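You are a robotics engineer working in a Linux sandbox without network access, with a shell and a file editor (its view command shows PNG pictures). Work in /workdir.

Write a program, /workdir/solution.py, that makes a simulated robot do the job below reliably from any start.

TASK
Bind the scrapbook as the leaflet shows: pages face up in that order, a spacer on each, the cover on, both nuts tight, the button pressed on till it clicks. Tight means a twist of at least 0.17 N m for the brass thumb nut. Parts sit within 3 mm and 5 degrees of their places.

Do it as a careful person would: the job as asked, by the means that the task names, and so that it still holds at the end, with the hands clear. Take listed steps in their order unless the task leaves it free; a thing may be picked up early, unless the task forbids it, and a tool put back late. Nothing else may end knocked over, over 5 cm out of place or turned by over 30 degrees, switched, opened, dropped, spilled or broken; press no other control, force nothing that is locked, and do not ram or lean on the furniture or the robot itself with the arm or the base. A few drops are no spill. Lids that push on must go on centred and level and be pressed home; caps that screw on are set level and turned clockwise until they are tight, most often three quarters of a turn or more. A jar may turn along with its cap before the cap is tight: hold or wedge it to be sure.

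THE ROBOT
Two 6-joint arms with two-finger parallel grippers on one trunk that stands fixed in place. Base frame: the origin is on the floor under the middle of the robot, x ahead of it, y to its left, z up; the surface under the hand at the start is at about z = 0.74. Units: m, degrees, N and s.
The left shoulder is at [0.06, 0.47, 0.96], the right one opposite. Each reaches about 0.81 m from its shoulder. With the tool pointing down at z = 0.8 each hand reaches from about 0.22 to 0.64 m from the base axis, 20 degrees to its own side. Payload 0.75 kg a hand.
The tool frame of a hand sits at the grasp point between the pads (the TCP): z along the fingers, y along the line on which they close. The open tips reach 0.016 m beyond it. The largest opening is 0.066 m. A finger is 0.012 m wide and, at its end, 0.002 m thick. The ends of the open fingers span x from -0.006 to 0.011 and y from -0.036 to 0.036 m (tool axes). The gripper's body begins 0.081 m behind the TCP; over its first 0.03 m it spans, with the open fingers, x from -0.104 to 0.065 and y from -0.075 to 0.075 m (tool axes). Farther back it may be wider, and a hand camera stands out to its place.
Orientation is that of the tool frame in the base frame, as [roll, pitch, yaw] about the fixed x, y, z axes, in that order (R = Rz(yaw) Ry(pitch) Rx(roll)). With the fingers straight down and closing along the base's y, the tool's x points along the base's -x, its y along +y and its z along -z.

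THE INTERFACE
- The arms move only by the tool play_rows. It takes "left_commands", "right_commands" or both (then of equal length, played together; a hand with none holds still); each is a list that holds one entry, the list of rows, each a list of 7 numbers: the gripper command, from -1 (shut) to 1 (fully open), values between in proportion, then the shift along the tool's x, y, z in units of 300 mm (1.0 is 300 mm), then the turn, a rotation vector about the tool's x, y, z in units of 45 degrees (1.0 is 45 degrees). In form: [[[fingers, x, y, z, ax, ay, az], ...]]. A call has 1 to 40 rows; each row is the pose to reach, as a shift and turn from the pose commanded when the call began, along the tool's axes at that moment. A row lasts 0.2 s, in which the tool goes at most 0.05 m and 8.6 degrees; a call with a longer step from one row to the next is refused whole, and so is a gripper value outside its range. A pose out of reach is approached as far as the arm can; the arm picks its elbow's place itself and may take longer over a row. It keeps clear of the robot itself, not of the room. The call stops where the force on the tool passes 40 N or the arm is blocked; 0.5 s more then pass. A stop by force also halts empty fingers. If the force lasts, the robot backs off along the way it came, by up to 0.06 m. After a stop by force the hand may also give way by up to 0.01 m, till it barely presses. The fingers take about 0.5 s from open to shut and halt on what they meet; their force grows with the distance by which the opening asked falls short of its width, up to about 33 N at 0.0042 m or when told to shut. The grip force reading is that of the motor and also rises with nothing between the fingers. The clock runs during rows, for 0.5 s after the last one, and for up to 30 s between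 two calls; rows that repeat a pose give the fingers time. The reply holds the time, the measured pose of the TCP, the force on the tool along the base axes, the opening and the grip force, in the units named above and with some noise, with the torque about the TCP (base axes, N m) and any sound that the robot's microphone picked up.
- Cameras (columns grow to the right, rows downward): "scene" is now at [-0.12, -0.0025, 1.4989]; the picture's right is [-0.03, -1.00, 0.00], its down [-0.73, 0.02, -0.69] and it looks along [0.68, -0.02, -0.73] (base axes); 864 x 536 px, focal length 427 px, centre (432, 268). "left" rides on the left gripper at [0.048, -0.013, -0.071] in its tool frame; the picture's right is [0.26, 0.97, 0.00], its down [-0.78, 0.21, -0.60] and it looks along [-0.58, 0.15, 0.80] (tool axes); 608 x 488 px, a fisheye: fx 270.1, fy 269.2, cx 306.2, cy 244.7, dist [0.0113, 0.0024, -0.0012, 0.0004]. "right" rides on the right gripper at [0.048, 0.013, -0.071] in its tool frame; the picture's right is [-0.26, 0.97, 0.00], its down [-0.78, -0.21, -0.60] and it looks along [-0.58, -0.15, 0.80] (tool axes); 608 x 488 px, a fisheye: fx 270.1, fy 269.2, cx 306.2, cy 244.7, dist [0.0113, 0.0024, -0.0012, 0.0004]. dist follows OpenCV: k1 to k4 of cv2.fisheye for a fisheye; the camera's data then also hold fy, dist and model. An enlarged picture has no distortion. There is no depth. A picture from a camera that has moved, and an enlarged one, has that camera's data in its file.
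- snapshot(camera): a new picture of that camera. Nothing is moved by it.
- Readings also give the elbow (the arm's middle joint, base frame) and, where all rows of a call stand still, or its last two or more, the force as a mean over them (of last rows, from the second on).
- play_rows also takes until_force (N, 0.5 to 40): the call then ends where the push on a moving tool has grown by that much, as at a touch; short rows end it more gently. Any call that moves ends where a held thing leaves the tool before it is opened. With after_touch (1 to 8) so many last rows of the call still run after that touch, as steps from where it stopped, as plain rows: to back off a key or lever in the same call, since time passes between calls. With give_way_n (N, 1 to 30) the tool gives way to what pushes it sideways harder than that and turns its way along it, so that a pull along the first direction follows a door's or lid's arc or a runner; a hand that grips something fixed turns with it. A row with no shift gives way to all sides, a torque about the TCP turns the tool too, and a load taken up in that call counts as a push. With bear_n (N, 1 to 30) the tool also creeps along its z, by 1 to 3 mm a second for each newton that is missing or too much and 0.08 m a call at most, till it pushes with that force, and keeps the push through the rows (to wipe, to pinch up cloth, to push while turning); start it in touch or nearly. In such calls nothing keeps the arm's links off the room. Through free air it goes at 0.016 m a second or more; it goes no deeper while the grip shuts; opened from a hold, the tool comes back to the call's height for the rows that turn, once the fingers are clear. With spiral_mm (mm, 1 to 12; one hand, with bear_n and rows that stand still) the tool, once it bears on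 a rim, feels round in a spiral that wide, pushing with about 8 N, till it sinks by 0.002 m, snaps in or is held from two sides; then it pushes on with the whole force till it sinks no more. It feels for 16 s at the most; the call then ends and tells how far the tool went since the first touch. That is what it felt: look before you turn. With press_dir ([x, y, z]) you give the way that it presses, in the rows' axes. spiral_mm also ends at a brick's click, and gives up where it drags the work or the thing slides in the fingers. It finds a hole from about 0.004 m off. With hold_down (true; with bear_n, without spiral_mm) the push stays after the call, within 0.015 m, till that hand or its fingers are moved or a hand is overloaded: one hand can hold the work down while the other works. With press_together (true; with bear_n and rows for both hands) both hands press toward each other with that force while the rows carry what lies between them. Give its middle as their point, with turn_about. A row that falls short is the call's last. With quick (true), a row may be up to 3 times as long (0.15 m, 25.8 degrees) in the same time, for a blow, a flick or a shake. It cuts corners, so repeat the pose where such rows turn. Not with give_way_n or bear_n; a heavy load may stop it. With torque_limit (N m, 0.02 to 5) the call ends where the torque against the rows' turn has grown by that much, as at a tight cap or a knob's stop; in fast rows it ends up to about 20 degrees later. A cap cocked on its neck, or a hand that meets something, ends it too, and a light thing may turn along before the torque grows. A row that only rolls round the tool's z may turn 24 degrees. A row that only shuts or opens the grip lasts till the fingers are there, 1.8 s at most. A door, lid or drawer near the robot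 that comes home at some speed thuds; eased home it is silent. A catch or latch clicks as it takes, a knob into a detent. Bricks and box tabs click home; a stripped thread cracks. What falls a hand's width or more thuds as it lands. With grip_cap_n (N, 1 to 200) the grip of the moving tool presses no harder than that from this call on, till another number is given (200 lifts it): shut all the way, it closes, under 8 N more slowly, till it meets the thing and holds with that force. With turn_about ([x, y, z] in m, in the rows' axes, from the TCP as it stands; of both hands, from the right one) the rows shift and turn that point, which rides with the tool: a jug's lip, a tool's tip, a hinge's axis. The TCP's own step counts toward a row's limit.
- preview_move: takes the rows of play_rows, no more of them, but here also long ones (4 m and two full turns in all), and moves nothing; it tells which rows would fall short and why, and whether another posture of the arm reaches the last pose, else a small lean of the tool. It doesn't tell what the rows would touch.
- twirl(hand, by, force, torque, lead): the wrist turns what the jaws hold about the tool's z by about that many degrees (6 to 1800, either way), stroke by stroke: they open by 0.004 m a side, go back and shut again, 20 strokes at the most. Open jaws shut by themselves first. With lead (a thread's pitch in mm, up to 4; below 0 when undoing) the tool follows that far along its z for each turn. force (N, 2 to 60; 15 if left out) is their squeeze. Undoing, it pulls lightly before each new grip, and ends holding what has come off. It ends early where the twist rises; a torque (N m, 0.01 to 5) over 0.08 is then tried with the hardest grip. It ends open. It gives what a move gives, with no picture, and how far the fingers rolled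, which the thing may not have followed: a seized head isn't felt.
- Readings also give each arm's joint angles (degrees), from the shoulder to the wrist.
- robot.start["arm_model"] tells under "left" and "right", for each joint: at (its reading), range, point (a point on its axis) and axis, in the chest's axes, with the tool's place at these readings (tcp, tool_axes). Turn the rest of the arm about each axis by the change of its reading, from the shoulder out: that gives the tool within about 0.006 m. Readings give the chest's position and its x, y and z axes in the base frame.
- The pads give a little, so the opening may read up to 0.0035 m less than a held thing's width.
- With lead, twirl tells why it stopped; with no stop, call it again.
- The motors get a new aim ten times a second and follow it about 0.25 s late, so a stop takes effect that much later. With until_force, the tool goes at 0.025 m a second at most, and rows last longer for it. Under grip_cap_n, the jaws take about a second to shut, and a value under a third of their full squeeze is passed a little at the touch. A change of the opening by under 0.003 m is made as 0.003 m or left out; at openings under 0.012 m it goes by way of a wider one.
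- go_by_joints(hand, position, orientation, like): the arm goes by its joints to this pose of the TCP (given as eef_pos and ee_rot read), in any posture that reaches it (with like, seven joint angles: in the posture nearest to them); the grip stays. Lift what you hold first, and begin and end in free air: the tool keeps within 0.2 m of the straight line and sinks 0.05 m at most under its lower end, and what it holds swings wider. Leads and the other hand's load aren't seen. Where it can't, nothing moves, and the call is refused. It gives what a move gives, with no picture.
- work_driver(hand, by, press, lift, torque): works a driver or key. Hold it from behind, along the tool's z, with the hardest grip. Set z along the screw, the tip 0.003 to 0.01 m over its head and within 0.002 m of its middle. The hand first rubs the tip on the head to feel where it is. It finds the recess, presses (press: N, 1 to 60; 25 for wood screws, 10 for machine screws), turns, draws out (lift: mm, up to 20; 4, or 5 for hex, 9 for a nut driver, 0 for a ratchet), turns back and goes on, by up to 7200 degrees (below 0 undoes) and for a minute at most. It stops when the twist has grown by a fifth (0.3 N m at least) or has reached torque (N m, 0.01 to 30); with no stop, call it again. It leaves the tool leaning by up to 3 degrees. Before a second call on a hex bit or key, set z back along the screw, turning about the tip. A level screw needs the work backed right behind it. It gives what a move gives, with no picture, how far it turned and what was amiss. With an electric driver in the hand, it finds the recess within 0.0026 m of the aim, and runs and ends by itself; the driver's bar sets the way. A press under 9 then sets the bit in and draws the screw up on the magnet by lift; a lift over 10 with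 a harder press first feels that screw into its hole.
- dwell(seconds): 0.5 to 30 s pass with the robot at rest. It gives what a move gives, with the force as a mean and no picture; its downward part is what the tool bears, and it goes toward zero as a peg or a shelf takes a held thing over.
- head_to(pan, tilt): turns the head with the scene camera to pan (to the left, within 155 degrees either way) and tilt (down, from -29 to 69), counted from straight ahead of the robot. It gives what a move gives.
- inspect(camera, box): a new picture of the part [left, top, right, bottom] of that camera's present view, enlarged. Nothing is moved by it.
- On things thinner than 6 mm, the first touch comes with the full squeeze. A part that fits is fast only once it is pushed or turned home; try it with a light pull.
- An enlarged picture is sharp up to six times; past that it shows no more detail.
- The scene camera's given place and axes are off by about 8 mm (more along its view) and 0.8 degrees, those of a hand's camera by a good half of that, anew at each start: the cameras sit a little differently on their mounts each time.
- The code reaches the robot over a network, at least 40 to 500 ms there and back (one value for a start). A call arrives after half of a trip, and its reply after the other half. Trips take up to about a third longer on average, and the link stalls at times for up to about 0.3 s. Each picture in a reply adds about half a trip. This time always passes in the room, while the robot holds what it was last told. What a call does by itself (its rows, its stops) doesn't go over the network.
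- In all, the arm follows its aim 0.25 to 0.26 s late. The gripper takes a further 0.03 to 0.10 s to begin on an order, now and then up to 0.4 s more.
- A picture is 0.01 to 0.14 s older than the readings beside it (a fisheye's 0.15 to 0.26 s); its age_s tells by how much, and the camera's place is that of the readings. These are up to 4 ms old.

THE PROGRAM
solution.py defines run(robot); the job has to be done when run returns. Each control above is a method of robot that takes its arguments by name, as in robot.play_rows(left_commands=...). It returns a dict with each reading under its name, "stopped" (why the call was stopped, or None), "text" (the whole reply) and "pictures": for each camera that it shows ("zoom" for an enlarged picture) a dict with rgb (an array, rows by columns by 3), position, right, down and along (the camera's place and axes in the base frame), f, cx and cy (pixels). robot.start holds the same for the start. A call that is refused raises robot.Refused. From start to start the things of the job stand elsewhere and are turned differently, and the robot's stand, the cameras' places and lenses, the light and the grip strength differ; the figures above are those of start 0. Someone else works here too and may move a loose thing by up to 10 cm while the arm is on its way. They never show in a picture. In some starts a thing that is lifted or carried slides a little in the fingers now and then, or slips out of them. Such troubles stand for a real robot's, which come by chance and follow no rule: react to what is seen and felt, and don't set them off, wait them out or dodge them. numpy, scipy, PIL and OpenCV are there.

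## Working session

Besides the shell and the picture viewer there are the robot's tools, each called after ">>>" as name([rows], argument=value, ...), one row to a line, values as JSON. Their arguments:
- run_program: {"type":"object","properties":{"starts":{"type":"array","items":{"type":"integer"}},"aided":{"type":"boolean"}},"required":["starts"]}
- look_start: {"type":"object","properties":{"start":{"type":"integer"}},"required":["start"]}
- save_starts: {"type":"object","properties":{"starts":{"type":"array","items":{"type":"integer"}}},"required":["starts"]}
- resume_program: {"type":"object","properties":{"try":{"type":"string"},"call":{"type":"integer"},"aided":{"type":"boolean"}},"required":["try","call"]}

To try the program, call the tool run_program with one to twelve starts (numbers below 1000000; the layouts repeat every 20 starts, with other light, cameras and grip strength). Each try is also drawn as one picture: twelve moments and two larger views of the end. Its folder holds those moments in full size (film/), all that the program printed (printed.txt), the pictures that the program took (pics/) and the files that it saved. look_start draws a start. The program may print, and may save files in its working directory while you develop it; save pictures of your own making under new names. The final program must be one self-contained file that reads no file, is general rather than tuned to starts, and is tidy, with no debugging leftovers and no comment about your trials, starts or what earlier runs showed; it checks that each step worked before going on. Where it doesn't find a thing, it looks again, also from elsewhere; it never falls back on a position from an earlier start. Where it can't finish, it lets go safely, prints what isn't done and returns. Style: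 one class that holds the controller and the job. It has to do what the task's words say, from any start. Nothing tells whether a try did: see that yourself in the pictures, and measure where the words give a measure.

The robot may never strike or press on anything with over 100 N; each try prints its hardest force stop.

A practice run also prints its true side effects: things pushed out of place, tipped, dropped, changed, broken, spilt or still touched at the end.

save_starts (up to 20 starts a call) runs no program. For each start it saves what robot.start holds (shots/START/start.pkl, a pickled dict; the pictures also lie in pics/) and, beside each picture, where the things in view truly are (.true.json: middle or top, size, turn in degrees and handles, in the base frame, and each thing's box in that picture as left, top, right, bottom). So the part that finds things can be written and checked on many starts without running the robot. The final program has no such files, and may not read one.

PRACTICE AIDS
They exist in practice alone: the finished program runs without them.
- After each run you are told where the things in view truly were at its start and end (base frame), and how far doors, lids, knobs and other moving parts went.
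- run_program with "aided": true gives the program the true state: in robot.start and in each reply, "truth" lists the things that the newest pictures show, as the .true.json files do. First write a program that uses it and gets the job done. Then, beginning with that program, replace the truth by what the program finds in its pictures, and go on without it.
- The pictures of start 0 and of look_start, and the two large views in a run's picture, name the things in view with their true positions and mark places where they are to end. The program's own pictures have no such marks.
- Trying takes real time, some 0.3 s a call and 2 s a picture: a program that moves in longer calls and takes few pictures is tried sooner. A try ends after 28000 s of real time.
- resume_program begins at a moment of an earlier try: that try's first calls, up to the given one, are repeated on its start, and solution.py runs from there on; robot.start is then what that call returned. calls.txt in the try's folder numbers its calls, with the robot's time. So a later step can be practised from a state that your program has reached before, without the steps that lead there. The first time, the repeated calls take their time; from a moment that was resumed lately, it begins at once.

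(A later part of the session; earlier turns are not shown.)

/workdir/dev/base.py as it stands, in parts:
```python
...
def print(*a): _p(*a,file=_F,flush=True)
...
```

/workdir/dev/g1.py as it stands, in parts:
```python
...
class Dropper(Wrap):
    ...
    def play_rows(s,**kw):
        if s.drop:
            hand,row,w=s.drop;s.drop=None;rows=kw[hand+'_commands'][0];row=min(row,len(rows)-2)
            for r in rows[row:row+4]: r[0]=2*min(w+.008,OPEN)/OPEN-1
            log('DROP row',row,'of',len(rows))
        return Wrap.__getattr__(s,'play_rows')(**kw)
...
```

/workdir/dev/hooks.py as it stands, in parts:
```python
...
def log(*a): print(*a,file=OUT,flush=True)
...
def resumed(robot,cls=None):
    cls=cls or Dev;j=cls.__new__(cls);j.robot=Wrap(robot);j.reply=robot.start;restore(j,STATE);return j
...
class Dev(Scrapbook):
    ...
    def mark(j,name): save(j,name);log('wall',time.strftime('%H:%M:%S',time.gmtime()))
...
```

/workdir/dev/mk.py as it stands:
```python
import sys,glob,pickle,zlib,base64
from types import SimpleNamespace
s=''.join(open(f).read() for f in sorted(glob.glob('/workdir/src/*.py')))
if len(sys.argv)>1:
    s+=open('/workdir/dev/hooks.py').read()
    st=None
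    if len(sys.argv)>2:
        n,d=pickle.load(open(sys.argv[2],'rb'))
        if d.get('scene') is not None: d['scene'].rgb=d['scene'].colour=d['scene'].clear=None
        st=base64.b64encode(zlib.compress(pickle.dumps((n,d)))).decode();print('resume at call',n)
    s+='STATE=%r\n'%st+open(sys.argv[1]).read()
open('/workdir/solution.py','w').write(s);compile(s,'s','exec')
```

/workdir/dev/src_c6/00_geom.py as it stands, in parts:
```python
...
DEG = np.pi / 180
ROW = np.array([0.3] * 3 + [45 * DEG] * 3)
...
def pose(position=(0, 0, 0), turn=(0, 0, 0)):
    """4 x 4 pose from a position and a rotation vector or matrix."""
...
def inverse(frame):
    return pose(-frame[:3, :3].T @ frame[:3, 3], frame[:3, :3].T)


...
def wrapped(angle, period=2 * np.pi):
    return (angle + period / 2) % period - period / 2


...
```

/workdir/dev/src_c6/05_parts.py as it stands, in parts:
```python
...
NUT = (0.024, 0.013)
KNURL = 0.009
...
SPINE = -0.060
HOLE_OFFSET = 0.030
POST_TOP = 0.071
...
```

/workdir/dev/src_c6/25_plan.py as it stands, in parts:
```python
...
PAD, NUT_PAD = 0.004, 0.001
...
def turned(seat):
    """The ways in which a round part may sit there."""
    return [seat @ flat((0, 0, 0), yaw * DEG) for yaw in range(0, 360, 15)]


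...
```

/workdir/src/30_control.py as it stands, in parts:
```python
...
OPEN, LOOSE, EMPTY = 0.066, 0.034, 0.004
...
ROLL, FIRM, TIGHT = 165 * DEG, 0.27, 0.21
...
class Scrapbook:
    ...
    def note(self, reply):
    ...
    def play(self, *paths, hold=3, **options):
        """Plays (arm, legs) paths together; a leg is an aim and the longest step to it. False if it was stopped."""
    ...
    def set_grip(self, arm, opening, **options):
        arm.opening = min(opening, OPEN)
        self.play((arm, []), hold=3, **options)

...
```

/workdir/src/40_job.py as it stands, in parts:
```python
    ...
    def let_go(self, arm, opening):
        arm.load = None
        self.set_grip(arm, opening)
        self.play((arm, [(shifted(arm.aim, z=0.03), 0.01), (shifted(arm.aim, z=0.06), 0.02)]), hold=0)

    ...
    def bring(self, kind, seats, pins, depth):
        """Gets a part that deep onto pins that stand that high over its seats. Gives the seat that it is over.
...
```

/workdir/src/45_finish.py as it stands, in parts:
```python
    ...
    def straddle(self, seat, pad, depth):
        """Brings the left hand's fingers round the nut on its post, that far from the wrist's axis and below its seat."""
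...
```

View /tmp/m.png

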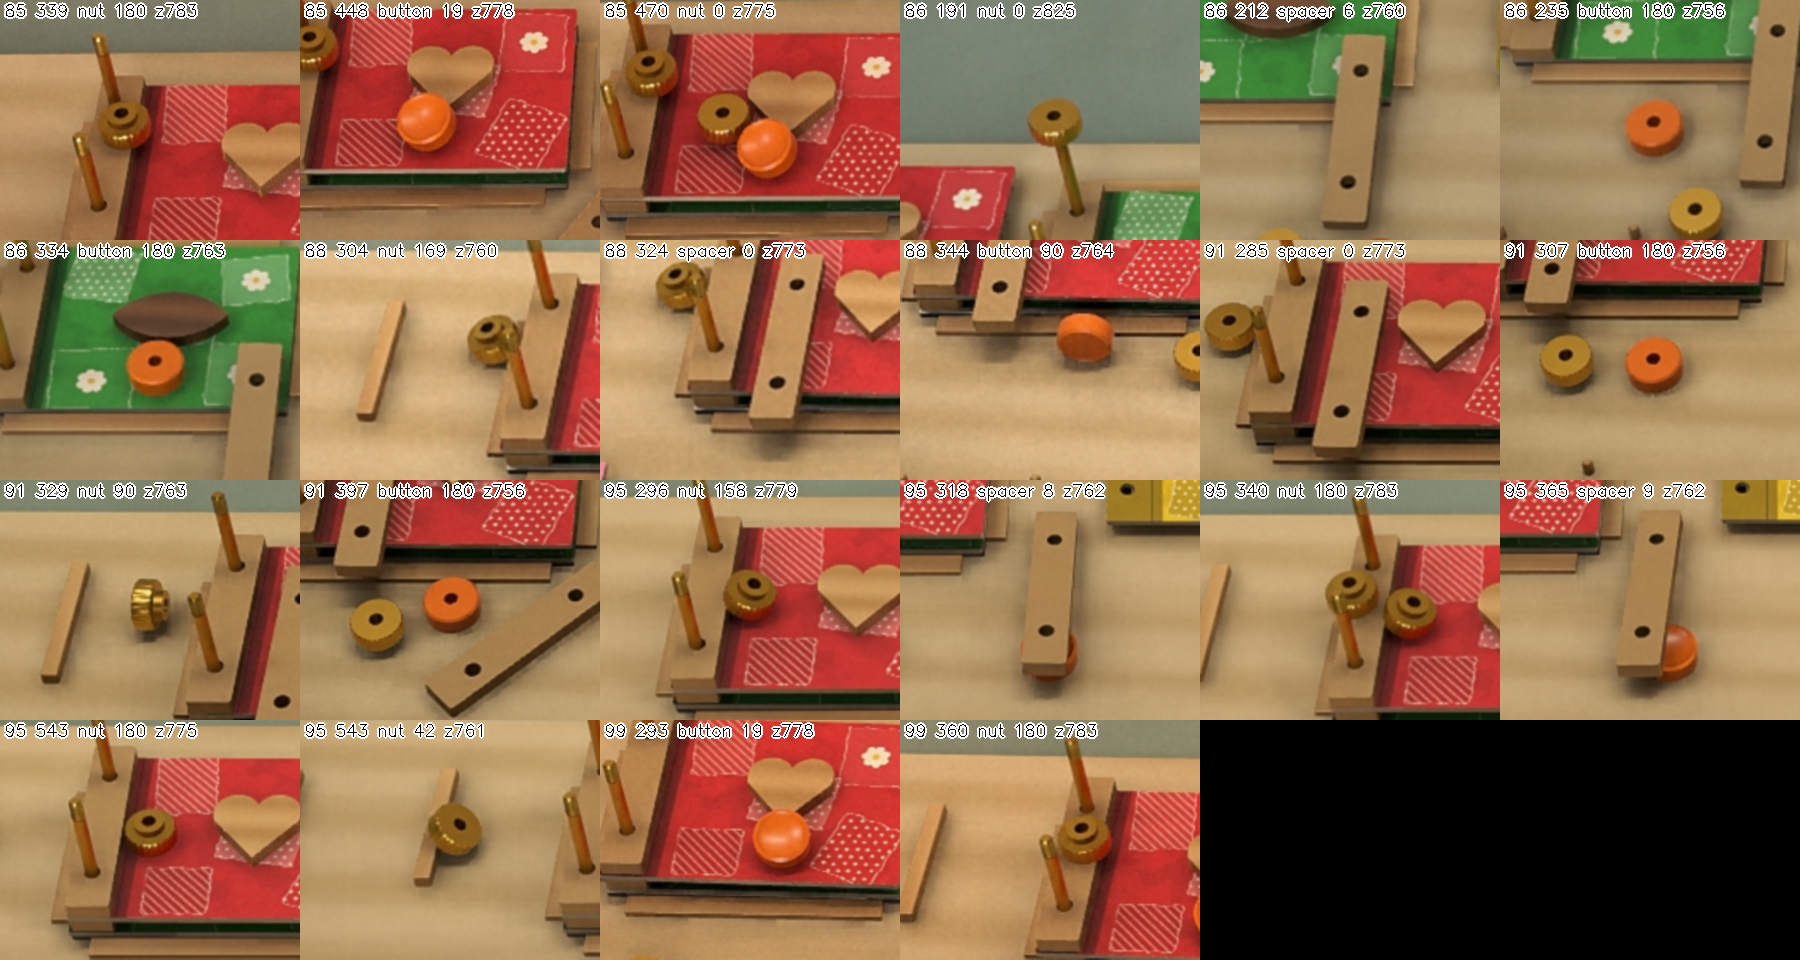

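```bash
cd /workdir; cat dev/probe.py; ls runs/036_start89 | grep -v '^d[0-9]'; python3 dev/probe.py runs/036_start89 2>&1 | cut -c1-700 | head -40; grep -E "tighten|stroke|checkpoint" runs/036_start89/out.txt | tail -42 | cut -c1-220
```

```text
import sys,re
cur=None
for l in open(sys.argv[1]+'/out.txt'):
    if l.startswith('PROBE'): print('\n'+l.strip());cur=None
    elif l.startswith('P '):
        w=l.split();i=int(w[2]);y=eval(re.search(r'yaw (\[.*?\])',l)[1])
        if cur!=w[3]: print('\n  dir',w[3],end=': ');cur=w[3]
        print('%s@%.0f'%(w[4],y[i]),end=' ')
print()
begin.ckpt
book.ckpt
button.ckpt
cal.ckpt
calls.txt
end.ckpt
film
film.png
gathered.ckpt
nuts.ckpt
out.txt
pics
printed.txt
s04.ckpt
s12.ckpt
s15.ckpt
s23.ckpt
s26.ckpt
s34.ckpt
s37.ckpt
s45.ckpt
s48.ckpt
s56.ckpt
s59.ckpt
solution.py
truth.txt

PROBE 1 friction 0.015 grip 32.4

  dir 1: 102@95 93@91 120@87 93@83 122@79 154@75 134@71 182@67 173@63 133@59 112@55 149@51 133@47 200@43 151@40 
PROBE 0 friction -0.017 grip 32.0

  dir -1: -117@-51 -122@-47 -52@-43 -114@-39 -104@-35 -64@-31 -74@-27 -64@-23 -62@-19 -68@-15 -52@-11 -43@-7 -12@-3 -52@1 -3@5 -51@9 -41@13 -50@17 -40@21 -70@25 -55@29 -69@33 -42@37 -29@41 -70@45 
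  dir 1: 40@42 50@38 50@34 79@30 30@26 30@22 59@18 40@14 11@10 31@6 27@2 29@-2 40@-6 49@-10 18@-14 22@-18 70@-22 31@-26 81@-30 49@-34 118@-38 136@-42 136@-45 175@-49 208@-53 229@-56 267@-59 189@-60 98@-60 169@-60 225@-60 285@-62 330@-66 331@-68 357@-71 
PROBE 1 friction -0.017 grip 31.9

  dir -1: -91@45 -134@49 -71@53 -83@57 -72@61 -103@65 -86@69 -106@73 -63@77 -140@81 -70@85 -58@89 -98@93 -69@97 -129@101 -117@105 -136@109 -86@113 -44@117 -78@121 -89@125 -78@129 -109@133 -94@137 -47@141 
  dir 1: 84@138 121@135 89@131 77@127 92@122 117@119 72@114 48@110 99@106 60@102 71@99 119@95 70@91 79@87 72@82 91@79 102@75 79@71 71@67 46@62 84@59 126@55 119@51 30@47 146@43 79@39 102@35 108@31 70@27 107@23 65@19 138@16 148@12 118@8 166@4 
checkpoint begin 7 t 4.6
checkpoint cal 45 t 92.2
checkpoint gathered 45 t 92.2
checkpoint book 102 t 195.2
checkpoint s04 137 t 248.3
checkpoint s12 170 t 297.2
checkpoint s15 201 t 338.0
checkpoint s23 232 t 382.6
checkpoint s26 264 t 428.5
checkpoint s34 322 t 525.8
checkpoint s37 374 t 607.4
checkpoint s45 427 t 694.0
checkpoint s48 457 t 736.2
checkpoint s56 509 t 821.4
checkpoint s59 561 t 906.2
613   stroke [469.9 212.4 833.6] 164.83049563819523 [ 2.5 -1.2  0.6] 34.2
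614   stroke [468.5 212.6 832.4] 164.8073920455665 [-2.6  0.8  1.1] 34.2
615   stroke [468.6 213.  831.8] 164.9761098205007 [-2.7  1.2  0.3] 34.4
616   stroke [467.6 212.  831.4] 165.08770253874593 [ 0.7 -0.9  0.3] 34.2
617   stroke [467.7 212.9 830.7] 165.19192851786744 [-1.3  1.2  1.3] 34.2
618   stroke [468.3 212.  830.8] 165.10510848271417 [-0.4  0.5  0.7] 34.2
619   stroke [468.  212.1 830.1] 165.24406772997605 [-0.6 -0.4 -0.9] 34.2
620   stroke [469.6 213.  830.1] 123.91414908080442 [-0.2 -0.1 -0.3] 22.5
640   tighten 5.546294204113573 [  0.  264.6 224.8 173.3 151.7 224.4 354.2]
667   stroke [530.  211.1 832. ] 164.63652152335496 [ 0.6 -0.4  1.2] 33.6
668   stroke [529.2 211.9 831.1] 164.8742277320413 [-0.4  0.1  1.6] 34.4
669   stroke [529.8 211.3 830.2] 165.10806530646775 [-3.8  2.2  1.1] 34.2
670   stroke [528.9 210.5 829.8] 165.08457075579102 [ 2.5 -1.   0.8] 34.2
671   stroke [530.2 211.8 829.5] -96.19011512561083 [-4.3  1.6 -2. ] 22.3
702   tighten 6.814906217758647 [  0.   24.8  16.7  71.8  55.7  83.5  55.8  62.2  53.2  53.1  99.   54.9  88.3 113.9  28.4  70.2  87.9  95.4 122.8 145.8]
710   stroke [529.  211.7 831.5] 164.9753277451623 [-1.6  0.6  1.1] 33.6
711   stroke [529. 212. 830.] 164.83067987962733 [-5.3  2.9 -0.2] 33.6
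712   stroke [530.9 214.6 829.4] -159.92745442827965 [-5.8  3.8 -0.5] 34.2
725   tighten 14.426185283096318 [  0.  288.4]
749   tighten -11.499913459241032 [  0.  174.8 215.2 245.7 231.8 141.7 153.8 222.4 273.9]
761   tighten -10.650552246018579 [  0.  301.7]
checkpoint nuts 763 t 1277.7
checkpoint button 799 t 1328.3
checkpoint end 972 t 1524.8
```

```bash
cd /workdir; cat > dev/h1.py <<'E'
def nuts_truth(j): return sorted([x for x in j.robot.truth if 'nut' in x['name'] and x['centre'][2]>.8],key=lambda x:x['centre'][0])
def mine(j,seat): return min(nuts_truth(j),key=lambda x:abs(x['centre'][0]-seat[0,3]))
def long_turn(j,seat,rounds,stop=None,stepdeg=6,sign=1):
    arm,pad=j.left,pose((PAD/2,0,0))
    def tw(turn):
        j.play((arm,[(arm.aim@turn,1)]),hold=1);return -np.dot(j.reply['left_moment'],arm.read[:3,2])
    for r in range(rounds):
        j.straddle(seat,.75*PAD,KNURL);j.set_grip(arm,0);y0=mine(j,seat)['yaw'];out=[];tot=0;big=0
        for _ in range(20):
            t=tw(pad@pose(turn=(0,0,sign*stepdeg*DEG))@inverse(pad));N=mine(j,seat);tot+=wrapped(y0-N['yaw'],360);y0=N['yaw']
            out.append('%.0f@%.0f/%.1f'%(t*1e3,N['yaw'],(N['centre'][2]+N['foot_top_z'][1]-.0065)*500-800))
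            big+=t>(stop or 9)
            if big>2: break
        C=[x for x in j.robot.truth if 'front cover' in x['name']][0]
        log('TURN',j.robot.n,'x%.0f'%(seat[0,3]*1e3),'tot %.0f'%tot,'gap %.1f'%(arm.gap*1e3),' '.join(out),'| cover',C['centre'],C['foot_top_z'],C['yaw'],C['tilt'],[(x['centre'],x['tilt']) for x in nuts_truth(j)])
        j.let_go(arm,LOOSE)
        if big>2 and stop or abs(tot)<10: break
def strokes(j,n):
    arm, parts = j.left, np.linspace(0, 1, 15)
    for _ in range(n):
        turn = min(arm.q[5] + ROLL, 2 * ROLL)
        forth = [(0, 0.002, turn * part) for part in (0, *parts, 1)]
        back = [(LOOSE, 0, turn - 2 * ROLL * part) for part in parts]
        rows = [[2 * opening / OPEN - 1, *map(float, np.array([0, 0, push, 0, 0, roll]) / ROW)] for opening, push, roll in forth + back]
        j.note(j.robot.play_rows(left_commands=[rows], torque_limit=0.15))
        log('stroke',j.robot.n,'%.0f'%(turn/DEG),[(x['yaw'],x['centre'][2],x['foot_top_z']) for x in nuts_truth(j)])
        arm.aim = arm.read if j.reply['stopped'] else arm.aim @ pose(turn=(0, 0, turn - 2 * ROLL))
        if j.reply['stopped']: break
    j.let_go(arm, LOOSE)
def run(robot):
    j=resumed(robot);j.note(robot.start)
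    seats=[j.book@pose((SPINE,y,j.stack+NUT[1])) for y in(HOLE_OFFSET,-HOLE_OFFSET)]
    for i,seat in enumerate(seats):
        j.bring('nut',turned(seat),POST_TOP-j.stack,.006);j.wanted['nut']-=1
        strokes(j,10);j.mark('down%d'%i)
        long_turn(j,seat,9,stop=.25 if i==0 else None)
    long_turn(j,seats[0],2);j.mark('end')
E
python3 dev/mk.py dev/h1.py runs/036_start89/s59.ckpt
```

```text
resume at call 561
```

>>> resume_program(try="036_start89", call=561, aided=true)

```text
start 89: the program ran to its end; ended at 1494 s after 383 calls; force stops 0; side effects: none; picture: runs/037_start89/film.png
truly, at the start (base frame, m): green leaf page middle [0.56, 0.28, 0.763], turned -90.0 degrees; spacer strip middle [0.368, -0.218, 0.755], turned 91.0 degrees; red heart page middle [0.56, 0.11, 0.763], turned -90.0 degrees; spacer strip middle [0.41, -0.275, 0.755], turned -93.0 degrees; blue domino page middle [0.41, 0.28, 0.763], turned -90.0 degrees; spacer strip middle [0.352, -0.332, 0.755], turned -88.0 degrees; yellow house page middle [0.56, -0.25, 0.763], turned -90.0 degrees; spacer strip middle [0.377, -0.422, 0.755], turned 4.0 degrees; pink tile page middle [0.41, 0.11, 0.763], turned -90.0 degrees; spacer strip middle [0.448, -0.452, 0.755], turned -48.0 degrees; black front cover middle [0.56, -0.42, 0.763], turned -90.0 degrees; brass thumb nut middle [0.434, -0.131, 0.757], turned -128.0 degrees; brass thumb nut middle [0.464, 0.01, 0.757], turned -4.0 degrees; orange cover button middle [0.446, -0.06, 0.756], turned 163.0 degrees; glue book project board middle [0.485, -0.07, 0.749], turned -90.0 degrees; back cover with posts middle [0.545, -0.07, 0.788], turned -90.0 degrees
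truly, at the end (base frame, m): green leaf page middle [0.505, 0.164, 0.76], turned -91.0 degrees; spacer strip middle [0.506, 0.224, 0.762], turned 89.0 degrees; red heart page middle [0.503, 0.165, 0.771], turned -92.0 degrees; spacer strip middle [0.505, 0.224, 0.773], turned -91.0 degrees; blue domino page middle [0.503, 0.164, 0.782], turned -92.0 degrees; spacer strip middle [0.506, 0.224, 0.784], turned 88.0 degrees; yellow house page middle [0.504, 0.164, 0.793], turned -92.0 degrees; spacer strip middle [0.505, 0.224, 0.795], turned 89.0 degrees; pink tile page middle [0.504, 0.164, 0.804], turned -91.0 degrees; spacer strip middle [0.505, 0.224, 0.806], turned 89.0 degrees; black front cover middle [0.506, 0.165, 0.815], turned -90.0 degrees; brass thumb nut middle [0.476, 0.225, 0.819], turned -156.0 degrees; brass thumb nut middle [0.536, 0.224, 0.819], turned -59.0 degrees; orange cover button middle [0.409, 0.146, 0.756], turned 162.0 degrees; back cover with posts middle [0.505, 0.165, 0.788], turned -91.0 degrees; glue book project board middle [0.445, 0.165, 0.749], turned -91.0 degrees
```

```bash
cd /workdir; grep -E "TURN|stroke|HEARD|STOP|checkpoint" runs/037_start89/out.txt | cut -c1-620
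```

```text
stroke 600 162 [(-170.0, 0.825, [0.818, 0.831])]
stroke 601 330 [(-141.0, 0.824, [0.817, 0.83])]
stroke 602 330 [(-110.0, 0.823, [0.816, 0.829])]
stroke 603 330 [(-80.0, 0.822, [0.815, 0.828])]
stroke 604 330 [(-32.0, 0.821, [0.815, 0.828])]
stroke 605 330 [(23.0, 0.82, [0.814, 0.827])]
stroke 606 330 [(82.0, 0.819, [0.813, 0.826])]
  STOP 607 play_rows stopped in row 9 (left hand): the torque grew by the amount asked; the commanded pose is now the measured one
stroke 607 330 [(-42.0, 0.819, [0.813, 0.826])]
checkpoint down0 609 t 1019.0
TURN 620 x530 tot 4 gap 22.9 370@-43/19.2 299@-46/19.2 268@-46/19.2 | cover [0.506, 0.164, 0.815] [0.81, 0.821] -90.0 0 [([0.537, 0.224, 0.819], 0)]
stroke 646 164 [(87.0, 0.825, [0.818, 0.831]), (-46.0, 0.819, [0.813, 0.826])]
stroke 647 330 [(121.0, 0.824, [0.817, 0.83]), (-45.0, 0.819, [0.813, 0.826])]
stroke 648 330 [(152.0, 0.823, [0.816, 0.829]), (-45.0, 0.819, [0.813, 0.826])]
stroke 649 330 [(-178.0, 0.822, [0.815, 0.828]), (-45.0, 0.819, [0.813, 0.826])]
  STOP 650 play_rows stopped in row 13 (left hand): the torque grew by the amount asked; the commanded pose is now the measured one
stroke 650 330 [(-42.0, 0.821, [0.815, 0.828]), (-46.0, 0.819, [0.813, 0.826])]
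checkpoint down1 652 t 1106.0
TURN 679 x470 tot 120 gap 22.5 93@-48/21.2 59@-54/21.2 40@-60/21.2 32@-66/21.2 17@-72/21.2 63@-78/21.2 52@-84/21.2 82@-90/21.2 30@-96/21.2 54@-103/21.2 89@-108/21.2 83@-114/21.2 61@-121/21.2 -8@-126/21.2 68@-132/21.2 61@-138/21.2 30@-145/21.2 98@-150/20.8 118@-156/20.8 15@-163/20.8 | cover [0.507, 0.164, 0.815] [0.81, 0.821] -90.0 0 [([0.477, 0.224, 0.821], 0), ([0.537, 0.223, 0.819], 0)]
TURN 707 x470 tot 120 gap 22.5 39@-168/20.8 40@-174/20.8 62@180/20.8 60@174/20.8 31@168/20.8 16@162/20.8 46@156/20.8 69@150/20.8 18@144/20.8 60@138/20.8 71@132/20.8 129@125/20.8 54@120/20.8 -20@113/20.8 80@108/20.8 68@101/20.8 58@96/20.8 87@89/20.8 67@84/20.8 21@77/20.8 | cover [0.507, 0.164, 0.815] [0.81, 0.821] -90.0 0 [([0.477, 0.224, 0.821], 0), ([0.537, 0.223, 0.819], 0)]
TURN 735 x470 tot 120 gap 22.5 73@72/20.8 94@66/20.8 65@59/20.8 45@54/20.8 55@47/20.8 55@41/20.8 54@35/20.2 45@29/20.2 72@23/20.2 52@17/20.2 71@12/20.2 80@5/20.2 52@-1/20.2 15@-7/20.2 70@-12/20.2 110@-19/20.2 22@-25/20.2 48@-31/20.2 69@-37/20.2 80@-43/20.2 | cover [0.507, 0.164, 0.815] [0.81, 0.821] -90.0 0 [([0.477, 0.224, 0.82], 0), ([0.537, 0.223, 0.819], 0)]
TURN 765 x470 tot 120 gap 22.5 66@-49/20.2 25@-55/20.2 84@-61/20.2 34@-66/20.2 53@-73/20.2 63@-79/20.2 43@-85/20.2 42@-91/20.2 42@-97/20.2 62@-103/20.2 92@-109/20.2 51@-115/20.2 52@-121/20.2 79@-127/20.2 59@-133/20.2 49@-139/20.2 49@-145/20.2 77@-151/19.8 97@-157/19.8 49@-163/19.8 | cover [0.507, 0.164, 0.815] [0.81, 0.821] -90.0 0 [([0.477, 0.224, 0.82], 0), ([0.537, 0.223, 0.819], 0)]
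TURN 795 x470 tot 120 gap 22.5 22@-168/19.8 50@-175/19.8 40@179/19.8 28@173/19.8 28@167/19.8 47@162/19.8 48@156/19.8 39@149/19.8 76@143/19.8 48@137/19.8 58@131/19.8 57@126/19.8 59@119/19.8 55@113/19.8 68@107/19.8 68@101/19.8 68@95/19.8 59@89/19.8 78@83/19.8 46@77/19.8 | cover [0.507, 0.164, 0.815] [0.81, 0.821] -90.0 0 [([0.477, 0.224, 0.82], 0), ([0.537, 0.223, 0.819], 0)]
TURN 823 x470 tot 120 gap 22.5 51@71/19.8 43@65/19.8 26@59/19.8 18@53/19.8 6@46/19.8 40@41/19.8 15@35/19.2 63@29/19.2 40@23/19.2 51@17/19.2 51@11/19.2 60@5/19.2 41@-1/19.2 72@-7/19.2 2@-13/19.2 71@-19/19.2 60@-25/19.2 78@-31/19.2 60@-37/19.2 107@-43/19.2 | cover [0.507, 0.164, 0.815] [0.81, 0.821] -90.0 0 [([0.477, 0.224, 0.819], 0), ([0.537, 0.223, 0.819], 0)]
TURN 851 x470 tot 108 gap 22.9 73@-49/19.2 103@-55/19.2 62@-61/19.2 24@-67/19.2 13@-73/19.2 62@-79/19.2 51@-85/19.2 52@-91/19.2 33@-97/19.2 54@-103/19.2 80@-109/19.2 102@-115/19.2 140@-121/19.2 155@-126/19.2 163@-132/19.2 264@-138/19.2 292@-143/19.2 382@-148/19.2 351@-151/19.2 262@-151/19.2 | cover [0.507, 0.164, 0.815] [0.81, 0.821] -90.0 0 [([0.477, 0.224, 0.819], 0), ([0.537, 0.223, 0.819], 0)]
TURN 879 x470 tot 6 gap 22.5 200@-151/19.2 142@-151/19.2 272@-151/19.2 389@-153/19.2 337@-153/19.2 258@-153/19.2 129@-154/19.2 210@-154/19.2 371@-154/19.2 350@-155/19.2 252@-155/19.2 141@-155/19.2 171@-155/19.2 310@-155/19.2 390@-156/19.2 211@-156/19.2 209@-156/19.2 161@-156/19.2 309@-156/19.2 434@-157/19.2 | cover [0.507, 0.164, 0.815] [0.81, 0.821] -91.0 0 [([0.477, 0.225, 0.819], 0), ([0.537, 0.223, 0.819], 0)]
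TURN 909 x530 tot 10 gap 22.9 272@-46/19.2 402@-49/19.2 342@-52/19.2 280@-52/19.2 177@-52/19.2 97@-52/19.2 270@-53/19.2 370@-53/19.2 259@-53/19.2 196@-54/19.2 106@-54/19.2 279@-54/19.2 401@-54/19.2 300@-54/19.2 192@-55/19.2 140@-55/19.2 190@-55/19.2 390@-55/19.2 315@-56/19.2 240@-56/19.2 | cover [0.507, 0.164, 0.815] [0.81, 0.821] -90.0 0 [([0.477, 0.225, 0.819], 0), ([0.537, 0.223, 0.819], 0)]
TURN 942 x530 tot 5 gap 22.9 100@-55/19.2 189@-55/19.2 339@-56/19.2 319@-56/19.2 251@-56/19.2 187@-57/19.2 149@-57/19.2 311@-57/19.2 340@-57/19.2 287@-58/19.2 159@-58/19.2 128@-58/19.2 262@-58/19.2 390@-58/19.2 288@-59/19.2 179@-59/19.2 107@-59/19.2 241@-59/19.2 340@-59/19.2 299@-60/18.8 | cover [0.507, 0.164, 0.815] [0.81, 0.821] -91.0 0 [([0.477, 0.225, 0.819], 0), ([0.537, 0.224, 0.819], 0)]
checkpoint end 944 t 1493.5
```

```bash
cd /workdir; cat > dev/nutz.py <<'E'
import sys,json
for run in sys.argv[1:]:
    seq={0:[],1:[]}
    for l in open(run+'/truth.txt'):
        n,t,T=json.loads(l)
        B=[x for x in T if 'back cover' in x['name']]
        if not B: continue
        for x in T:
            if 'nut' in x['name'] and .81<x['centre'][2]<.8235 and x['tilt']<5:
                i=int(x['centre'][0]>B[0]['centre'][0]);z=round((x['centre'][2]+x['foot_top_z'][1]-.0065)*500-800,2)
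                s=seq[i]
                if s and s[-1][0]==z: s[-1][2]=x['yaw'];s[-1][4]=n
                else: s.append([z,x['yaw'],x['yaw'],n,n])
    print(run)
    for i in(0,1): print('  ',('near','far ')[i],' '.join('%.2f[%.0f..%.0f #%d-%d]'%tuple(s) for s in seq[i][-7:]))
E
python3 dev/nutz.py runs/036_start{81,84,87,89} runs/035_start{62,63,64,66,68,70,72,74,78,80} | cut -c1-260
```

```text
runs/036_start81
   near 19.25[-89..-89 #1058-1058] 18.75[-89..-89 #1059-1074] 19.25[-89..-89 #1075-1085] 18.75[-89..-89 #1086-1114] 19.25[-89..-89 #1115-1116] 18.75[-89..-89 #1117-1119] 19.25[-89..-89 #1120-1120]
   far  18.75[-112..-112 #904-1028] 19.25[-112..-112 #1029-1029] 18.75[-112..-113 #1030-1114] 19.25[-113..-113 #1115-1116] 18.75[-113..-113 #1117-1117] 18.25[-113..-113 #1118-1118] 18.75[-112..-112 #1119-1120]
runs/036_start84
   near 19.25[123..123 #889-892] 18.75[123..123 #893-896] 19.25[123..123 #897-906] 18.75[124..124 #907-908] 19.25[124..124 #909-909] 18.75[124..139 #910-914] 19.25[143..115 #915-1040]
   far  18.75[-68..-68 #733-733] 19.25[-68..-68 #734-734] 18.75[-69..166 #735-886] 18.25[166..166 #887-889] 18.75[166..166 #890-891] 18.25[166..166 #892-894] 18.75[166..167 #895-1040]
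runs/036_start87
   near 21.25[-149..-149 #598-598] 20.25[-116..-116 #599-599] 19.25[-86..-170 #600-897] 18.75[-170..-170 #898-928] 19.25[-170..-170 #929-929] 18.75[-170..-170 #930-956] 19.25[-170..-170 #957-957]
   far  18.75[168..-124 #897-915] 19.25[-120..-120 #916-916] 18.75[-116..-116 #917-917] 19.25[-112..-127 #918-926] 18.75[-131..-135 #927-928] 19.25[-139..-139 #929-929] 18.75[-143..117 #930-957]
runs/036_start89
   near 19.25[-59..-60 #890-894] 18.75[-62..-62 #895-895] 19.25[-66..-71 #896-906] 18.75[-71..-71 #907-908] 19.25[-71..-71 #909-911] 18.75[-71..-71 #912-970] 19.25[-71..-71 #971-971]
   far  20.25[12..12 #710-710] 19.75[47..47 #711-711] 18.75[97..31 #712-962] 18.25[27..23 #963-964] 18.75[19..19 #965-965] 18.25[16..4 #966-970] 18.75[4..4 #971-971]
runs/035_start62
   near 22.75[94..94 #592-592] 21.75[125..125 #593-593] 20.75[155..155 #594-594] 20.25[-174..-174 #595-595] 19.25[-143..163 #596-889]
   far  19.25[79..80 #768-790] 18.75[80..80 #791-791] 19.25[79..79 #792-792] 18.75[79..79 #793-793] 19.25[79..79 #794-828] 18.75[79..79 #829-832] 19.25[79..79 #833-889]
runs/035_start63
   near 22.75[98..98 #618-618] 21.75[129..129 #619-619] 21.25[160..160 #620-620] 20.25[-169..-169 #621-621] 19.25[-138..176 #622-817]
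   far  22.75[-174..-174 #674-674] 21.75[-144..-144 #675-675] 21.25[-114..-114 #676-676] 20.25[-85..-85 #677-677] 19.25[-55..-98 #678-817]
runs/035_start64
   near 21.25[-58..-131 #598-647] 20.75[28..28 #648-648] 19.75[59..59 #649-649] 19.25[146..134 #650-756] 18.75[130..126 #757-758] 19.25[122..122 #759-759] 18.75[118..-23 #760-978]
   far  20.25[2..2 #699-699] 19.25[33..-28 #700-718] 18.75[-32..-92 #719-735] 19.25[-92..-92 #736-752] 18.75[-92..-91 #753-917] 19.25[-91..-91 #918-918] 18.75[-91..-93 #919-978]
runs/035_start66
   near 22.75[4..4 #594-594] 21.75[34..34 #595-595] 21.25[66..66 #596-596] 20.25[96..96 #597-597] 19.25[126..75 #598-758]
   far  22.75[-79..-79 #648-648] 21.75[-50..-50 #649-649] 21.25[-21..-21 #650-650] 20.25[7..7 #651-651] 19.25[38..-10 #652-758]
runs/035_start68
   near 22.75[-60..-60 #594-594] 21.75[-28..-103 #595-639] 21.25[61..61 #640-640] 20.25[92..92 #641-641] 19.25[123..5 #642-784]
   far  22.75[64..64 #688-688] 21.75[95..95 #689-689] 21.25[126..126 #690-690] 20.25[155..155 #691-691] 19.25[-166..136 #692-784]
runs/035_start70
   near 22.75[-39..-39 #631-631] 21.75[-1..-1 #632-632] 21.25[32..32 #633-633] 20.25[62..62 #634-634] 19.25[92..30 #635-875]
   far  19.25[159..159 #701-701] 18.75[155..109 #702-716] 19.25[109..109 #717-738] 18.75[109..109 #739-739] 19.25[109..109 #740-749] 18.75[109..109 #750-752] 19.25[109..110 #753-875]
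runs/035_start72
   near 22.75[-81..-81 #607-607] 21.75[-50..-50 #608-608] 20.75[-19..-19 #609-609] 20.25[12..12 #610-610] 19.25[44..29 #611-809]
   far  23.25[-3..-3 #718-718] 22.25[30..30 #719-719] 21.75[64..64 #720-720] 20.75[94..94 #721-721] 19.75[126..-109 #722-723] 19.25[-109..-111 #724-809]
runs/035_start74
   near 22.75[99..99 #602-602] 21.75[132..132 #603-603] 21.25[163..163 #604-604] 20.25[-166..-166 #605-605] 19.25[-133..-180 #606-770]
   far  22.75[3..3 #655-655] 21.75[34..34 #656-656] 21.25[66..66 #657-657] 20.25[95..95 #658-658] 19.25[124..71 #659-770]
runs/035_start78
   near 22.75[-151..-151 #615-615] 21.75[-119..-119 #616-616] 21.25[-87..-87 #617-617] 20.25[-56..-96 #618-641] 19.75[-100..-132 #642-661] 19.25[34..-80 #662-893]
   far  22.75[93..93 #756-756] 21.75[124..124 #757-757] 20.75[155..155 #758-758] 19.75[-174..110 #759-800] 19.25[-84..-103 #801-893]
runs/035_start80
   near 22.75[-58..-58 #667-667] 21.75[-29..-29 #668-668] 21.25[169..95 #669-709] 20.75[-98..-98 #710-710] 19.75[-67..-67 #711-711] 19.25[1..0 #712-858]
   far  22.75[-24..-24 #761-761] 21.75[5..5 #762-762] 21.25[36..36 #763-763] 20.25[66..66 #764-764] 19.25[98..37 #765-858]
```

```bash
cd /workdir; grep wall runs/037_start89/out.txt; ls -l --time-style=full-iso runs/037_start89 | awk '{print $7,$9}' | sort | sed -n '2,4p;$p'; for s in 81 84 87; do echo == $s; grep -E "tighten|checkpoint (nuts|button)" runs/036_start$s/out.txt | cut -c1-200; python3 dev/probe.py runs/036_start$s | cut -c1-420; done
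```

```text
wall 01:40:16
wall 01:45:25
wall 02:11:44
00:00:00.000000000 calls.txt
00:00:00.000000000 film.png
01:03:05.080948572 solution.py
02:12:51.893400824 film
== 81
695   tighten -5.981786850931707 [  0.   30.3 104.3 251.9 330.5]
766   tighten -0.6084345621668004 [ 0.  12.2 68.9 32.6 45.6 35.2 75.6 45.  45.  85.2 66.  86.1 35.1 44.8 36.2 54.1 93.7 75.8 72.2 85.6]
812   tighten 5.099204891966603 [  0.   72.   75.9  51.2  81.1  58.9  77.3 106.4  88.7  92.4  74.1 125.3 100.6 116.1 121.8 124.4  93.4 105.2  89.7  92.7]
854   tighten 3.0319573908369883 [  0.   75.  102.5  76.1 110.7 101.6 173.7 106.  132.9  80.7 143.6  87.9 106.3 138.  156.4 127.5 273.1]
875   tighten -12.871545135872896 [  0.   68.3  72.3  81.9  86.5 177.9 223.8 236.1 276.7]
903   tighten 19.997880172383773 [  0.  235.8 194.  214.7 145.5 134.1 105.5 125.  146.1 198.4 198.3 185.5 154.9 137.4  41.8  95.  243.3 274.3]
checkpoint nuts 905 t 1540.0
checkpoint button 941 t 1595.8

PROBE 1 friction -0.002 grip 25.2

  dir 1: 269@-111 204@-111 237@-113 164@-113 174@-113 108@-112 127@-113 254@-113 265@-113 244@-113 203@-113 242@-113 144@-113 94@-113 166@-113 
PROBE 0 friction -0.010 grip 25.0

  dir -1: -166@-53 -96@-53 -65@-53 -160@-53 -176@-50 -125@-46 -98@-42 -126@-38 -74@-33 -39@-30 -33@-25 -45@-21 -52@-17 -40@-13 -56@-9 -40@-5 -47@-2 -19@3 -28@6 -58@10 -19@15 -121@18 24@23 -68@26 -112@30 
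  dir 1: 68@28 52@23 71@19 53@15 45@11 7@8 36@4 45@0 -14@-4 -13@-9 45@-13 44@-17 34@-21 -14@-25 64@-28 53@-32 66@-36 58@-40 87@-44 185@-46 242@-49 234@-53 304@-55 206@-58 324@-60 243@-60 148@-61 74@-61 24@-65 15@-69 29@-73 50@-77 1@-81 74@-85 13@-89 
PROBE 1 friction -0.010 grip 24.8

  dir -1: -102@-106 -28@-103 -108@-99 -66@-95 -117@-91 -60@-87 -76@-83 -73@-79 -97@-75 -85@-71 -166@-67 -73@-63 -86@-59 -75@-55 -98@-51 -115@-47 -122@-43 -85@-39 -112@-35 -76@-31 -135@-27 -139@-23 -142@-19 -92@-15 -76@-11 
  dir 1: 102@-14 147@-17 148@-21 127@-25 71@-30 89@-34 59@-38 118@-42 66@-46 112@-49 84@-54 57@-57 132@-61 87@-65 93@-69 73@-72 135@-76 123@-80 134@-83 114@-86 102@-90 144@-94 163@-97 64@-98 65@-99 76@-101 154@-104 130@-107 145@-111 275@-113 282@-113 331@-113 171@-113 148@-113 175@-113 
== 84
603   tighten -12.534400298718085 [  0.  250.2 324.2]
660   tighten 24.84768707822554 [  0.  154.4 122.5  61.5  31.8  16.8 254.6 239.2 237.7 310.8]
680   tighten -4.104086149480165 [  0.  139.9 230.9 240.4 350.1]
711   tighten 20.486091565980576 [  0.  268.4 224.5 163.2 157.3  43.3  59.6  -4.2  18.9  13.3 -39.7  72.   34.5  24.9  84.6  74.1  67.3  35.8  16.1  52.2]
753   tighten 3.4339521972575686 [  0.   50.2  69.2  42.8  77.6  73.7  49.7  87.3  35.5  33.8  94.7  65.2  88.5  84.7  53.8 101.7  74.6  17.2  67.4  32.7]
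790   tighten 13.058460389185145 [  0.  102.1 113.4  64.8 105.4 120.1  56.2 130.7  74.1  82.9 121.5  36.5  84.5  29.1 128.6 312. ]
813   tighten -19.161344035507543 [  0.  145.2 143.4  80.8 161.5  82.1 216.8 192.2 269.5 329.2]
831   tighten -9.686178588511806 [  0.  185.8 196.4 169.1  61.8  78.5 216.2 280.7]
checkpoint nuts 833 t 1636.6
checkpoint button 869 t 1694.2

PROBE 1 friction -0.004 grip 20.9

  dir 1: 243@167 193@167 145@167 182@166 105@166 190@166 407@166 460@166 259@166 267@166 246@166 65@166 143@166 331@166 409@166 
PROBE 0 friction -0.010 grip 20.9

  dir -1: -83@124 -36@124 -130@124 -210@127 -149@131 -141@135 -102@139 -71@143 -46@147 -70@151 -16@155 -34@159 -77@163 -47@167 -28@171 -35@175 -72@179 -22@-177 22@-173 -38@-169 -1@-165 -3@-161 19@-157 -35@-153 -60@-149 
  dir 1: 20@-152 11@-156 -7@-160 25@-164 105@-168 -42@-172 56@-176 -10@-180 73@177 -12@172 -6@168 71@165 21@160 7@156 -20@152 25@148 29@145 160@141 154@137 158@134 204@131 239@128 282@125 271@122 338@119 296@119 231@118 238@118 148@118 76@118 58@118 239@117 280@117 290@116 321@115 
PROBE 1 friction 0.007 grip 16.4

  dir -1: 0@167 6@167 -4@167 26@167 22@167 -39@167 1@167 32@167 6@167 -3@167 -26@167 -18@167 47@167 -64@167 -19@167 -61@167 9@167 -18@167 -45@167 -61@167 28@167 -50@167 -38@167 -35@167 -18@167 
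  dir 1: 2@167 -41@167 69@167 29@167 -2@167 5@167 2@167 2@167 46@167 44@167 21@167 34@167 -11@167 23@167 23@167 59@167 -16@167 24@167 12@167 44@167 17@167 50@167 19@167 -43@167 11@167 7@167 -38@167 42@167 22@167 3@167 -15@167 1@167 15@167 8@167 22@167 
== 87
617   tighten -7.533528306267218 [  0.  204.3 306.7]
684   tighten -3.3293110662612944 [  0.  257.7 234.1 202.7  85.   54.4  39.4  64.9  95.3  95.9 108.5  94.8  37.7  81.2  65.4  74.7  63.8  68.1  46.4  84.1]
711   tighten 10.665149791653022 [  0.  266.8 261.8 191.6 145.5  68.7 275.2]
729   tighten -24.760409427828908 [  0.  162.5 242.7 264.3 315.3]
743   tighten -0.46245253651317625 [  0.  349.2]
checkpoint nuts 745 t 1256.8
checkpoint button 787 t 1314.4

PROBE 1 friction -0.019 grip 32.5

  dir 1: 286@167 226@167 167@167 147@167 100@167 219@167 327@167 378@167 335@166 265@166 184@167 81@167 204@167 296@167 403@166 
PROBE 0 friction -0.002 grip 33.1

  dir -1: -169@-155 -205@-151 -186@-147 -118@-143 -136@-139 -126@-135 -144@-130 -54@-126 -53@-122 -13@-118 -89@-114 6@-110 -19@-106 -2@-102 -51@-98 11@-94 -11@-90 18@-86 -1@-82 4@-78 -79@-74 -34@-70 12@-66 11@-62 -31@-58 
  dir 1: -16@-61 62@-65 8@-69 61@-73 -17@-78 12@-82 18@-85 47@-89 39@-94 2@-98 20@-102 78@-105 19@-109 46@-113 63@-117 29@-121 80@-125 48@-129 96@-133 153@-137 106@-141 148@-144 259@-147 215@-151 291@-154 339@-157 374@-160 436@-163 394@-166 410@-169 414@-170 364@-170 85@-170 263@-171 328@-171 
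PROBE 1 friction -0.022 grip 33.2

  dir -1: -278@168 -253@168 -39@169 -96@173 -38@177 -30@-179 -74@-175 -84@-171 -70@-167 -44@-163 -88@-159 -62@-156 -42@-152 -12@-148 -28@-144 -68@-140 -95@-136 -78@-132 -85@-128 -48@-124 -39@-120 -81@-116 -58@-112 -91@-108 -77@-104 
  dir 1: 63@-107 90@-111 80@-115 111@-119 27@-123 6@-127 52@-131 30@-135 33@-139 87@-143 109@-147 46@-151 67@-155 54@-159 54@-163 68@-167 72@-171 112@-175 82@-179 53@177 72@173 42@169 92@165 111@161 81@157 90@153 81@149 129@145 55@141 111@137 75@133 69@129 103@125 42@121 108@117 
```

```bash
cd /workdir; cat > dev/nutseq.py <<'E'
import sys,json,re,bisect
for run in sys.argv[1:]:
    TR=[json.loads(l) for l in open(run+'/truth.txt')];N=[t[0] for t in TR]
    def st(n):
        T=TR[max(0,bisect.bisect_right(N,n)-1)][2]
        C=[x for x in T if 'front cover' in x['name']]
        return ' '.join('%.0f/%.2f'%(x['yaw'],(x['centre'][2]+x['foot_top_z'][1]-.0065)*500-800) for x in sorted([x for x in T if 'nut' in x['name'] and x['centre'][2]>.81],key=lambda x:x['centre'][0]))+' cover %s'%([round(v*1e3) for v in C[0]['centre']+C[0]['foot_top_z']]+[C[0]['yaw']] if C else '')
    print(run);L=open(run+'/out.txt').read().split('\n');prev=None
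    for i,l in enumerate(L):
        m=re.match(r'(\d+)\s+(tighten|stroke)(.*)',l)
        if m and (m[2]=='tighten' or 'stroke' not in L[i+1]+L[i+2]):
            print('  ',m[1],m[2],st(int(m[1])),re.sub(r'\.\d?','',re.sub(r'\s+',' ',m[3][m[3].index('['):])) if m[2]=='tighten' else '')
        if 'HEARD' in l and int(l.split()[1])>560: print(l[:100])
E
python3 dev/nutseq.py runs/035_start{63,64,70,74,62} runs/036_start{84,87} | cut -c1-200
```

```text
runs/035_start63
   623 stroke -180/19.25 cover [500, 167, 815, 810, 821, -89.0] 
   639 tighten 174/19.25 cover [500, 167, 815, 810, 821, -90.0] [ 0 175 237 255 337]
   679 stroke 175/19.25 -101/19.25 cover [500, 167, 815, 810, 821, -89.0] 
   692 tighten 174/19.25 -102/19.25 cover [500, 167, 815, 810, 821, -90.0] [ 0 280]
   712 tighten 173/19.25 -102/19.25 cover [500, 167, 815, 810, 821, -90.0] [ 0 143 174 173 331]
  HEARD 746 snap
runs/035_start64
   598 stroke -58/21.25 cover [506, 161, 815, 810, 821, -91.0] 
   634 tighten -131/21.25 cover [507, 160, 814, 808, 821, -91.0] [ 0 53 42 135 70 89 106 0 37 136 -7 48 94 135 87 30 118 132 8 153]
   650 stroke 146/19.25 cover [507, 161, 815, 810, 821, -90.0] 
   665 tighten 145/19.25 cover [507, 161, 815, 810, 821, -91.0] [ 0 103 82 193 320]
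   701 stroke 146/19.25 -20/19.25 cover [507, 161, 815, 810, 821, -90.0] 
   734 tighten 145/19.25 -93/18.75 cover [507, 161, 815, 809, 821, -91.0] [ 0 254 93 70 93 41 113 85 7 95 73 111 92 86 99 79 75 125 111 70]
   772 tighten 70/18.75 -92/18.75 cover [507, 161, 815, 809, 820, -91.0] [ 0 99 97 118 75 57 91 123 60 88 86 113 105 85 109 121 103 95 97 -14]
   784 stroke 71/18.75 -92/18.75 cover [507, 160, 815, 810, 821, -90.0] 
   816 tighten -5/18.75 -92/18.75 cover [507, 160, 815, 809, 820, -91.0] [ 0 71 16 93 -0 43 55 46 39 36 48 53 69 37 92 102 153 87 83 97]
   830 stroke -4/18.75 -92/18.75 cover [507, 160, 815, 809, 821, -91.0] 
   864 tighten -25/18.75 -92/18.75 cover [507, 160, 815, 809, 820, -91.0] [ 0 -74 -1 192 270 267 243 150 -4 -68 69 244 249 99 69 75 87 63 211 281]
  HEARD 898 snap
runs/035_start70
   636 stroke 36/19.25 cover [501, 142, 815, 810, 821, -90.0] 
   649 tighten 35/19.25 cover [500, 142, 815, 810, 821, -91.0] [ 0 278]
   683 stroke 35/19.25 173/19.25 cover [501, 141, 815, 810, 821, -90.0] 
   715 tighten 35/19.25 109/18.75 cover [501, 142, 815, 809, 821, -91.0] [ 0 121 69 66 63 80 34 45 81 29 40 30 62 13 58 53 52 71 24 118]
   724 stroke 35/19.25 110/19.25 cover [501, 142, 815, 810, 821, -90.0] 
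   751 tighten 34/19.25 109/18.75 cover [501, 142, 815, 809, 821, -91.0] [ 0 143 39 26 65 201 261 222 180 128 18 37 52 258 338]
   766 tighten 29/19.25 109/19.25 cover [501, 142, 815, 810, 821, -91.0] [ 0 183 285]
  HEARD 794 snap
runs/035_start74
   607 stroke -178/19.25 cover [503, 155, 815, 810, 821, -90.0] 
   624 tighten -179/19.25 cover [502, 155, 815, 810, 821, -91.0] [ 0 240 349]
   660 stroke -179/19.25 71/19.25 cover [502, 155, 815, 810, 821, -90.0] 
   673 tighten -180/19.25 70/19.25 cover [502, 155, 815, 810, 821, -91.0] [ 0 348]
   692 tighten 179/19.25 70/19.25 cover [502, 155, 815, 810, 821, -91.0] [ 0 159 275]
  HEARD 725 snap
runs/035_start62
   597 stroke -168/19.25 cover [509, 160, 815, 810, 821, -89.0] 
   612 tighten -174/19.25 cover [508, 159, 815, 810, 821, -89.0] [ 0 159 309]
   649 stroke -175/19.25 -43/24.75 cover [509, 160, 815, 809, 821, -90.0] 
   680 tighten -175/19.25 -119/24.25 cover [509, 160, 815, 810, 821, -89.0] [ 0 -34 5 5 -30 5 -3 -31 -20 15 -68 25 15 25 5 -3 25 35 -14 -3]
   693 stroke -174/19.25 -122/19.25 cover [509, 159, 815, 809, 821, -89.0] 
   725 tighten -175/19.25 162/19.25 cover [509, 159, 815, 810, 821, -89.0] [ 0 54 25 15 54 14 14 4 35 -16 43 13 -4 13 23 33 43 62 73 42]
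   733 stroke -174/19.25 150/19.25 cover [509, 159, 815, 810, 821, -89.0] 
   766 tighten -175/19.25 79/18.75 cover [509, 159, 815, 809, 821, -90.0] [ 0 48 40 58 69 69 29 59 88 26 56 48 66 108 98 77 67 57 108 78]
   778 stroke -174/19.25 80/19.25 cover [509, 159, 815, 810, 821, -89.0] 
   796 tighten -175/19.25 79/19.25 cover [508, 160, 815, 810, 821, -89.0] [ 0 205 181 124 92 171 343]
   817 tighten 162/19.25 79/19.25 cover [509, 159, 815, 810, 821, -90.0] [ 0 64 73 164 235 268 195 325]
  HEARD 846 snap
runs/036_start84
   589 stroke 151/19.25 cover [513, 162, 815, 810, 821, -89.0] 
   603 tighten 150/19.25 cover [512, 162, 815, 810, 821, -90.0] [ 0 250 324]
   639 stroke 151/19.75 -11/19.25 cover [514, 162, 816, 810, 821, -90.0] 
   660 tighten 151/19.25 -16/19.25 cover [513, 162, 815, 810, 821, -90.0] [ 0 154 122 61 31 16 254 239 237 310]
   680 tighten 146/19.25 -17/19.25 cover [513, 162, 815, 810, 821, -90.0] [ 0 139 230 240 350]
   711 tighten 146/19.25 -69/18.75 cover [513, 162, 815, 809, 821, -90.0] [ 0 268 224 163 157 43 59 -4 18 13 -39 72 34 24 84 74 67 35 16 52]
   720 stroke 146/19.25 -69/19.25 cover [513, 162, 815, 810, 821, -90.0] 
   753 tighten 146/19.25 -140/18.75 cover [513, 162, 815, 809, 821, -90.0] [ 0 50 69 42 77 73 49 87 35 33 94 65 88 84 53 101 74 17 67 32]
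   761 stroke 146/19.25 -140/18.75 cover [512, 162, 815, 809, 821, -90.0] 
   790 tighten 146/19.25 167/18.75 cover [512, 163, 815, 809, 821, -90.0] [ 0 102 113 64 105 120 56 130 74 82 121 36 84 29 128 312 ]
   813 tighten 124/19.25 167/18.75 cover [512, 162, 815, 809, 821, -90.0] [ 0 145 143 80 161 82 216 192 269 329]
   831 tighten 123/19.25 166/18.75 cover [513, 163, 815, 809, 821, -90.0] [ 0 185 196 169 61 78 216 280]
  HEARD 864 snap
runs/036_start87
   601 stroke -147/19.25 cover [508, 165, 815, 810, 821, -90.0] 
   617 tighten -148/19.25 cover [507, 165, 815, 810, 821, -91.0] [ 0 204 306]
   652 stroke -148/19.25 -130/19.25 cover [507, 165, 815, 810, 821, -90.0] 
   684 tighten -149/19.25 167/18.75 cover [508, 165, 815, 809, 821, -91.0] [ 0 257 234 202 85 54 39 64 95 95 108 94 37 81 65 74 63 68 46 84]
   692 stroke -148/19.25 168/19.25 cover [508, 164, 815, 810, 821, -90.0] 
   711 tighten -149/19.25 167/18.75 cover [508, 165, 815, 809, 821, -91.0] [ 0 266 261 191 145 68 275]
   729 tighten -157/19.25 167/18.75 cover [508, 164, 815, 810, 821, -91.0] [ 0 162 242 264 315]
   743 tighten -157/19.25 167/19.25 cover [508, 165, 815, 810, 821, -91.0] [ 0 349]
  HEARD 782 snap
```

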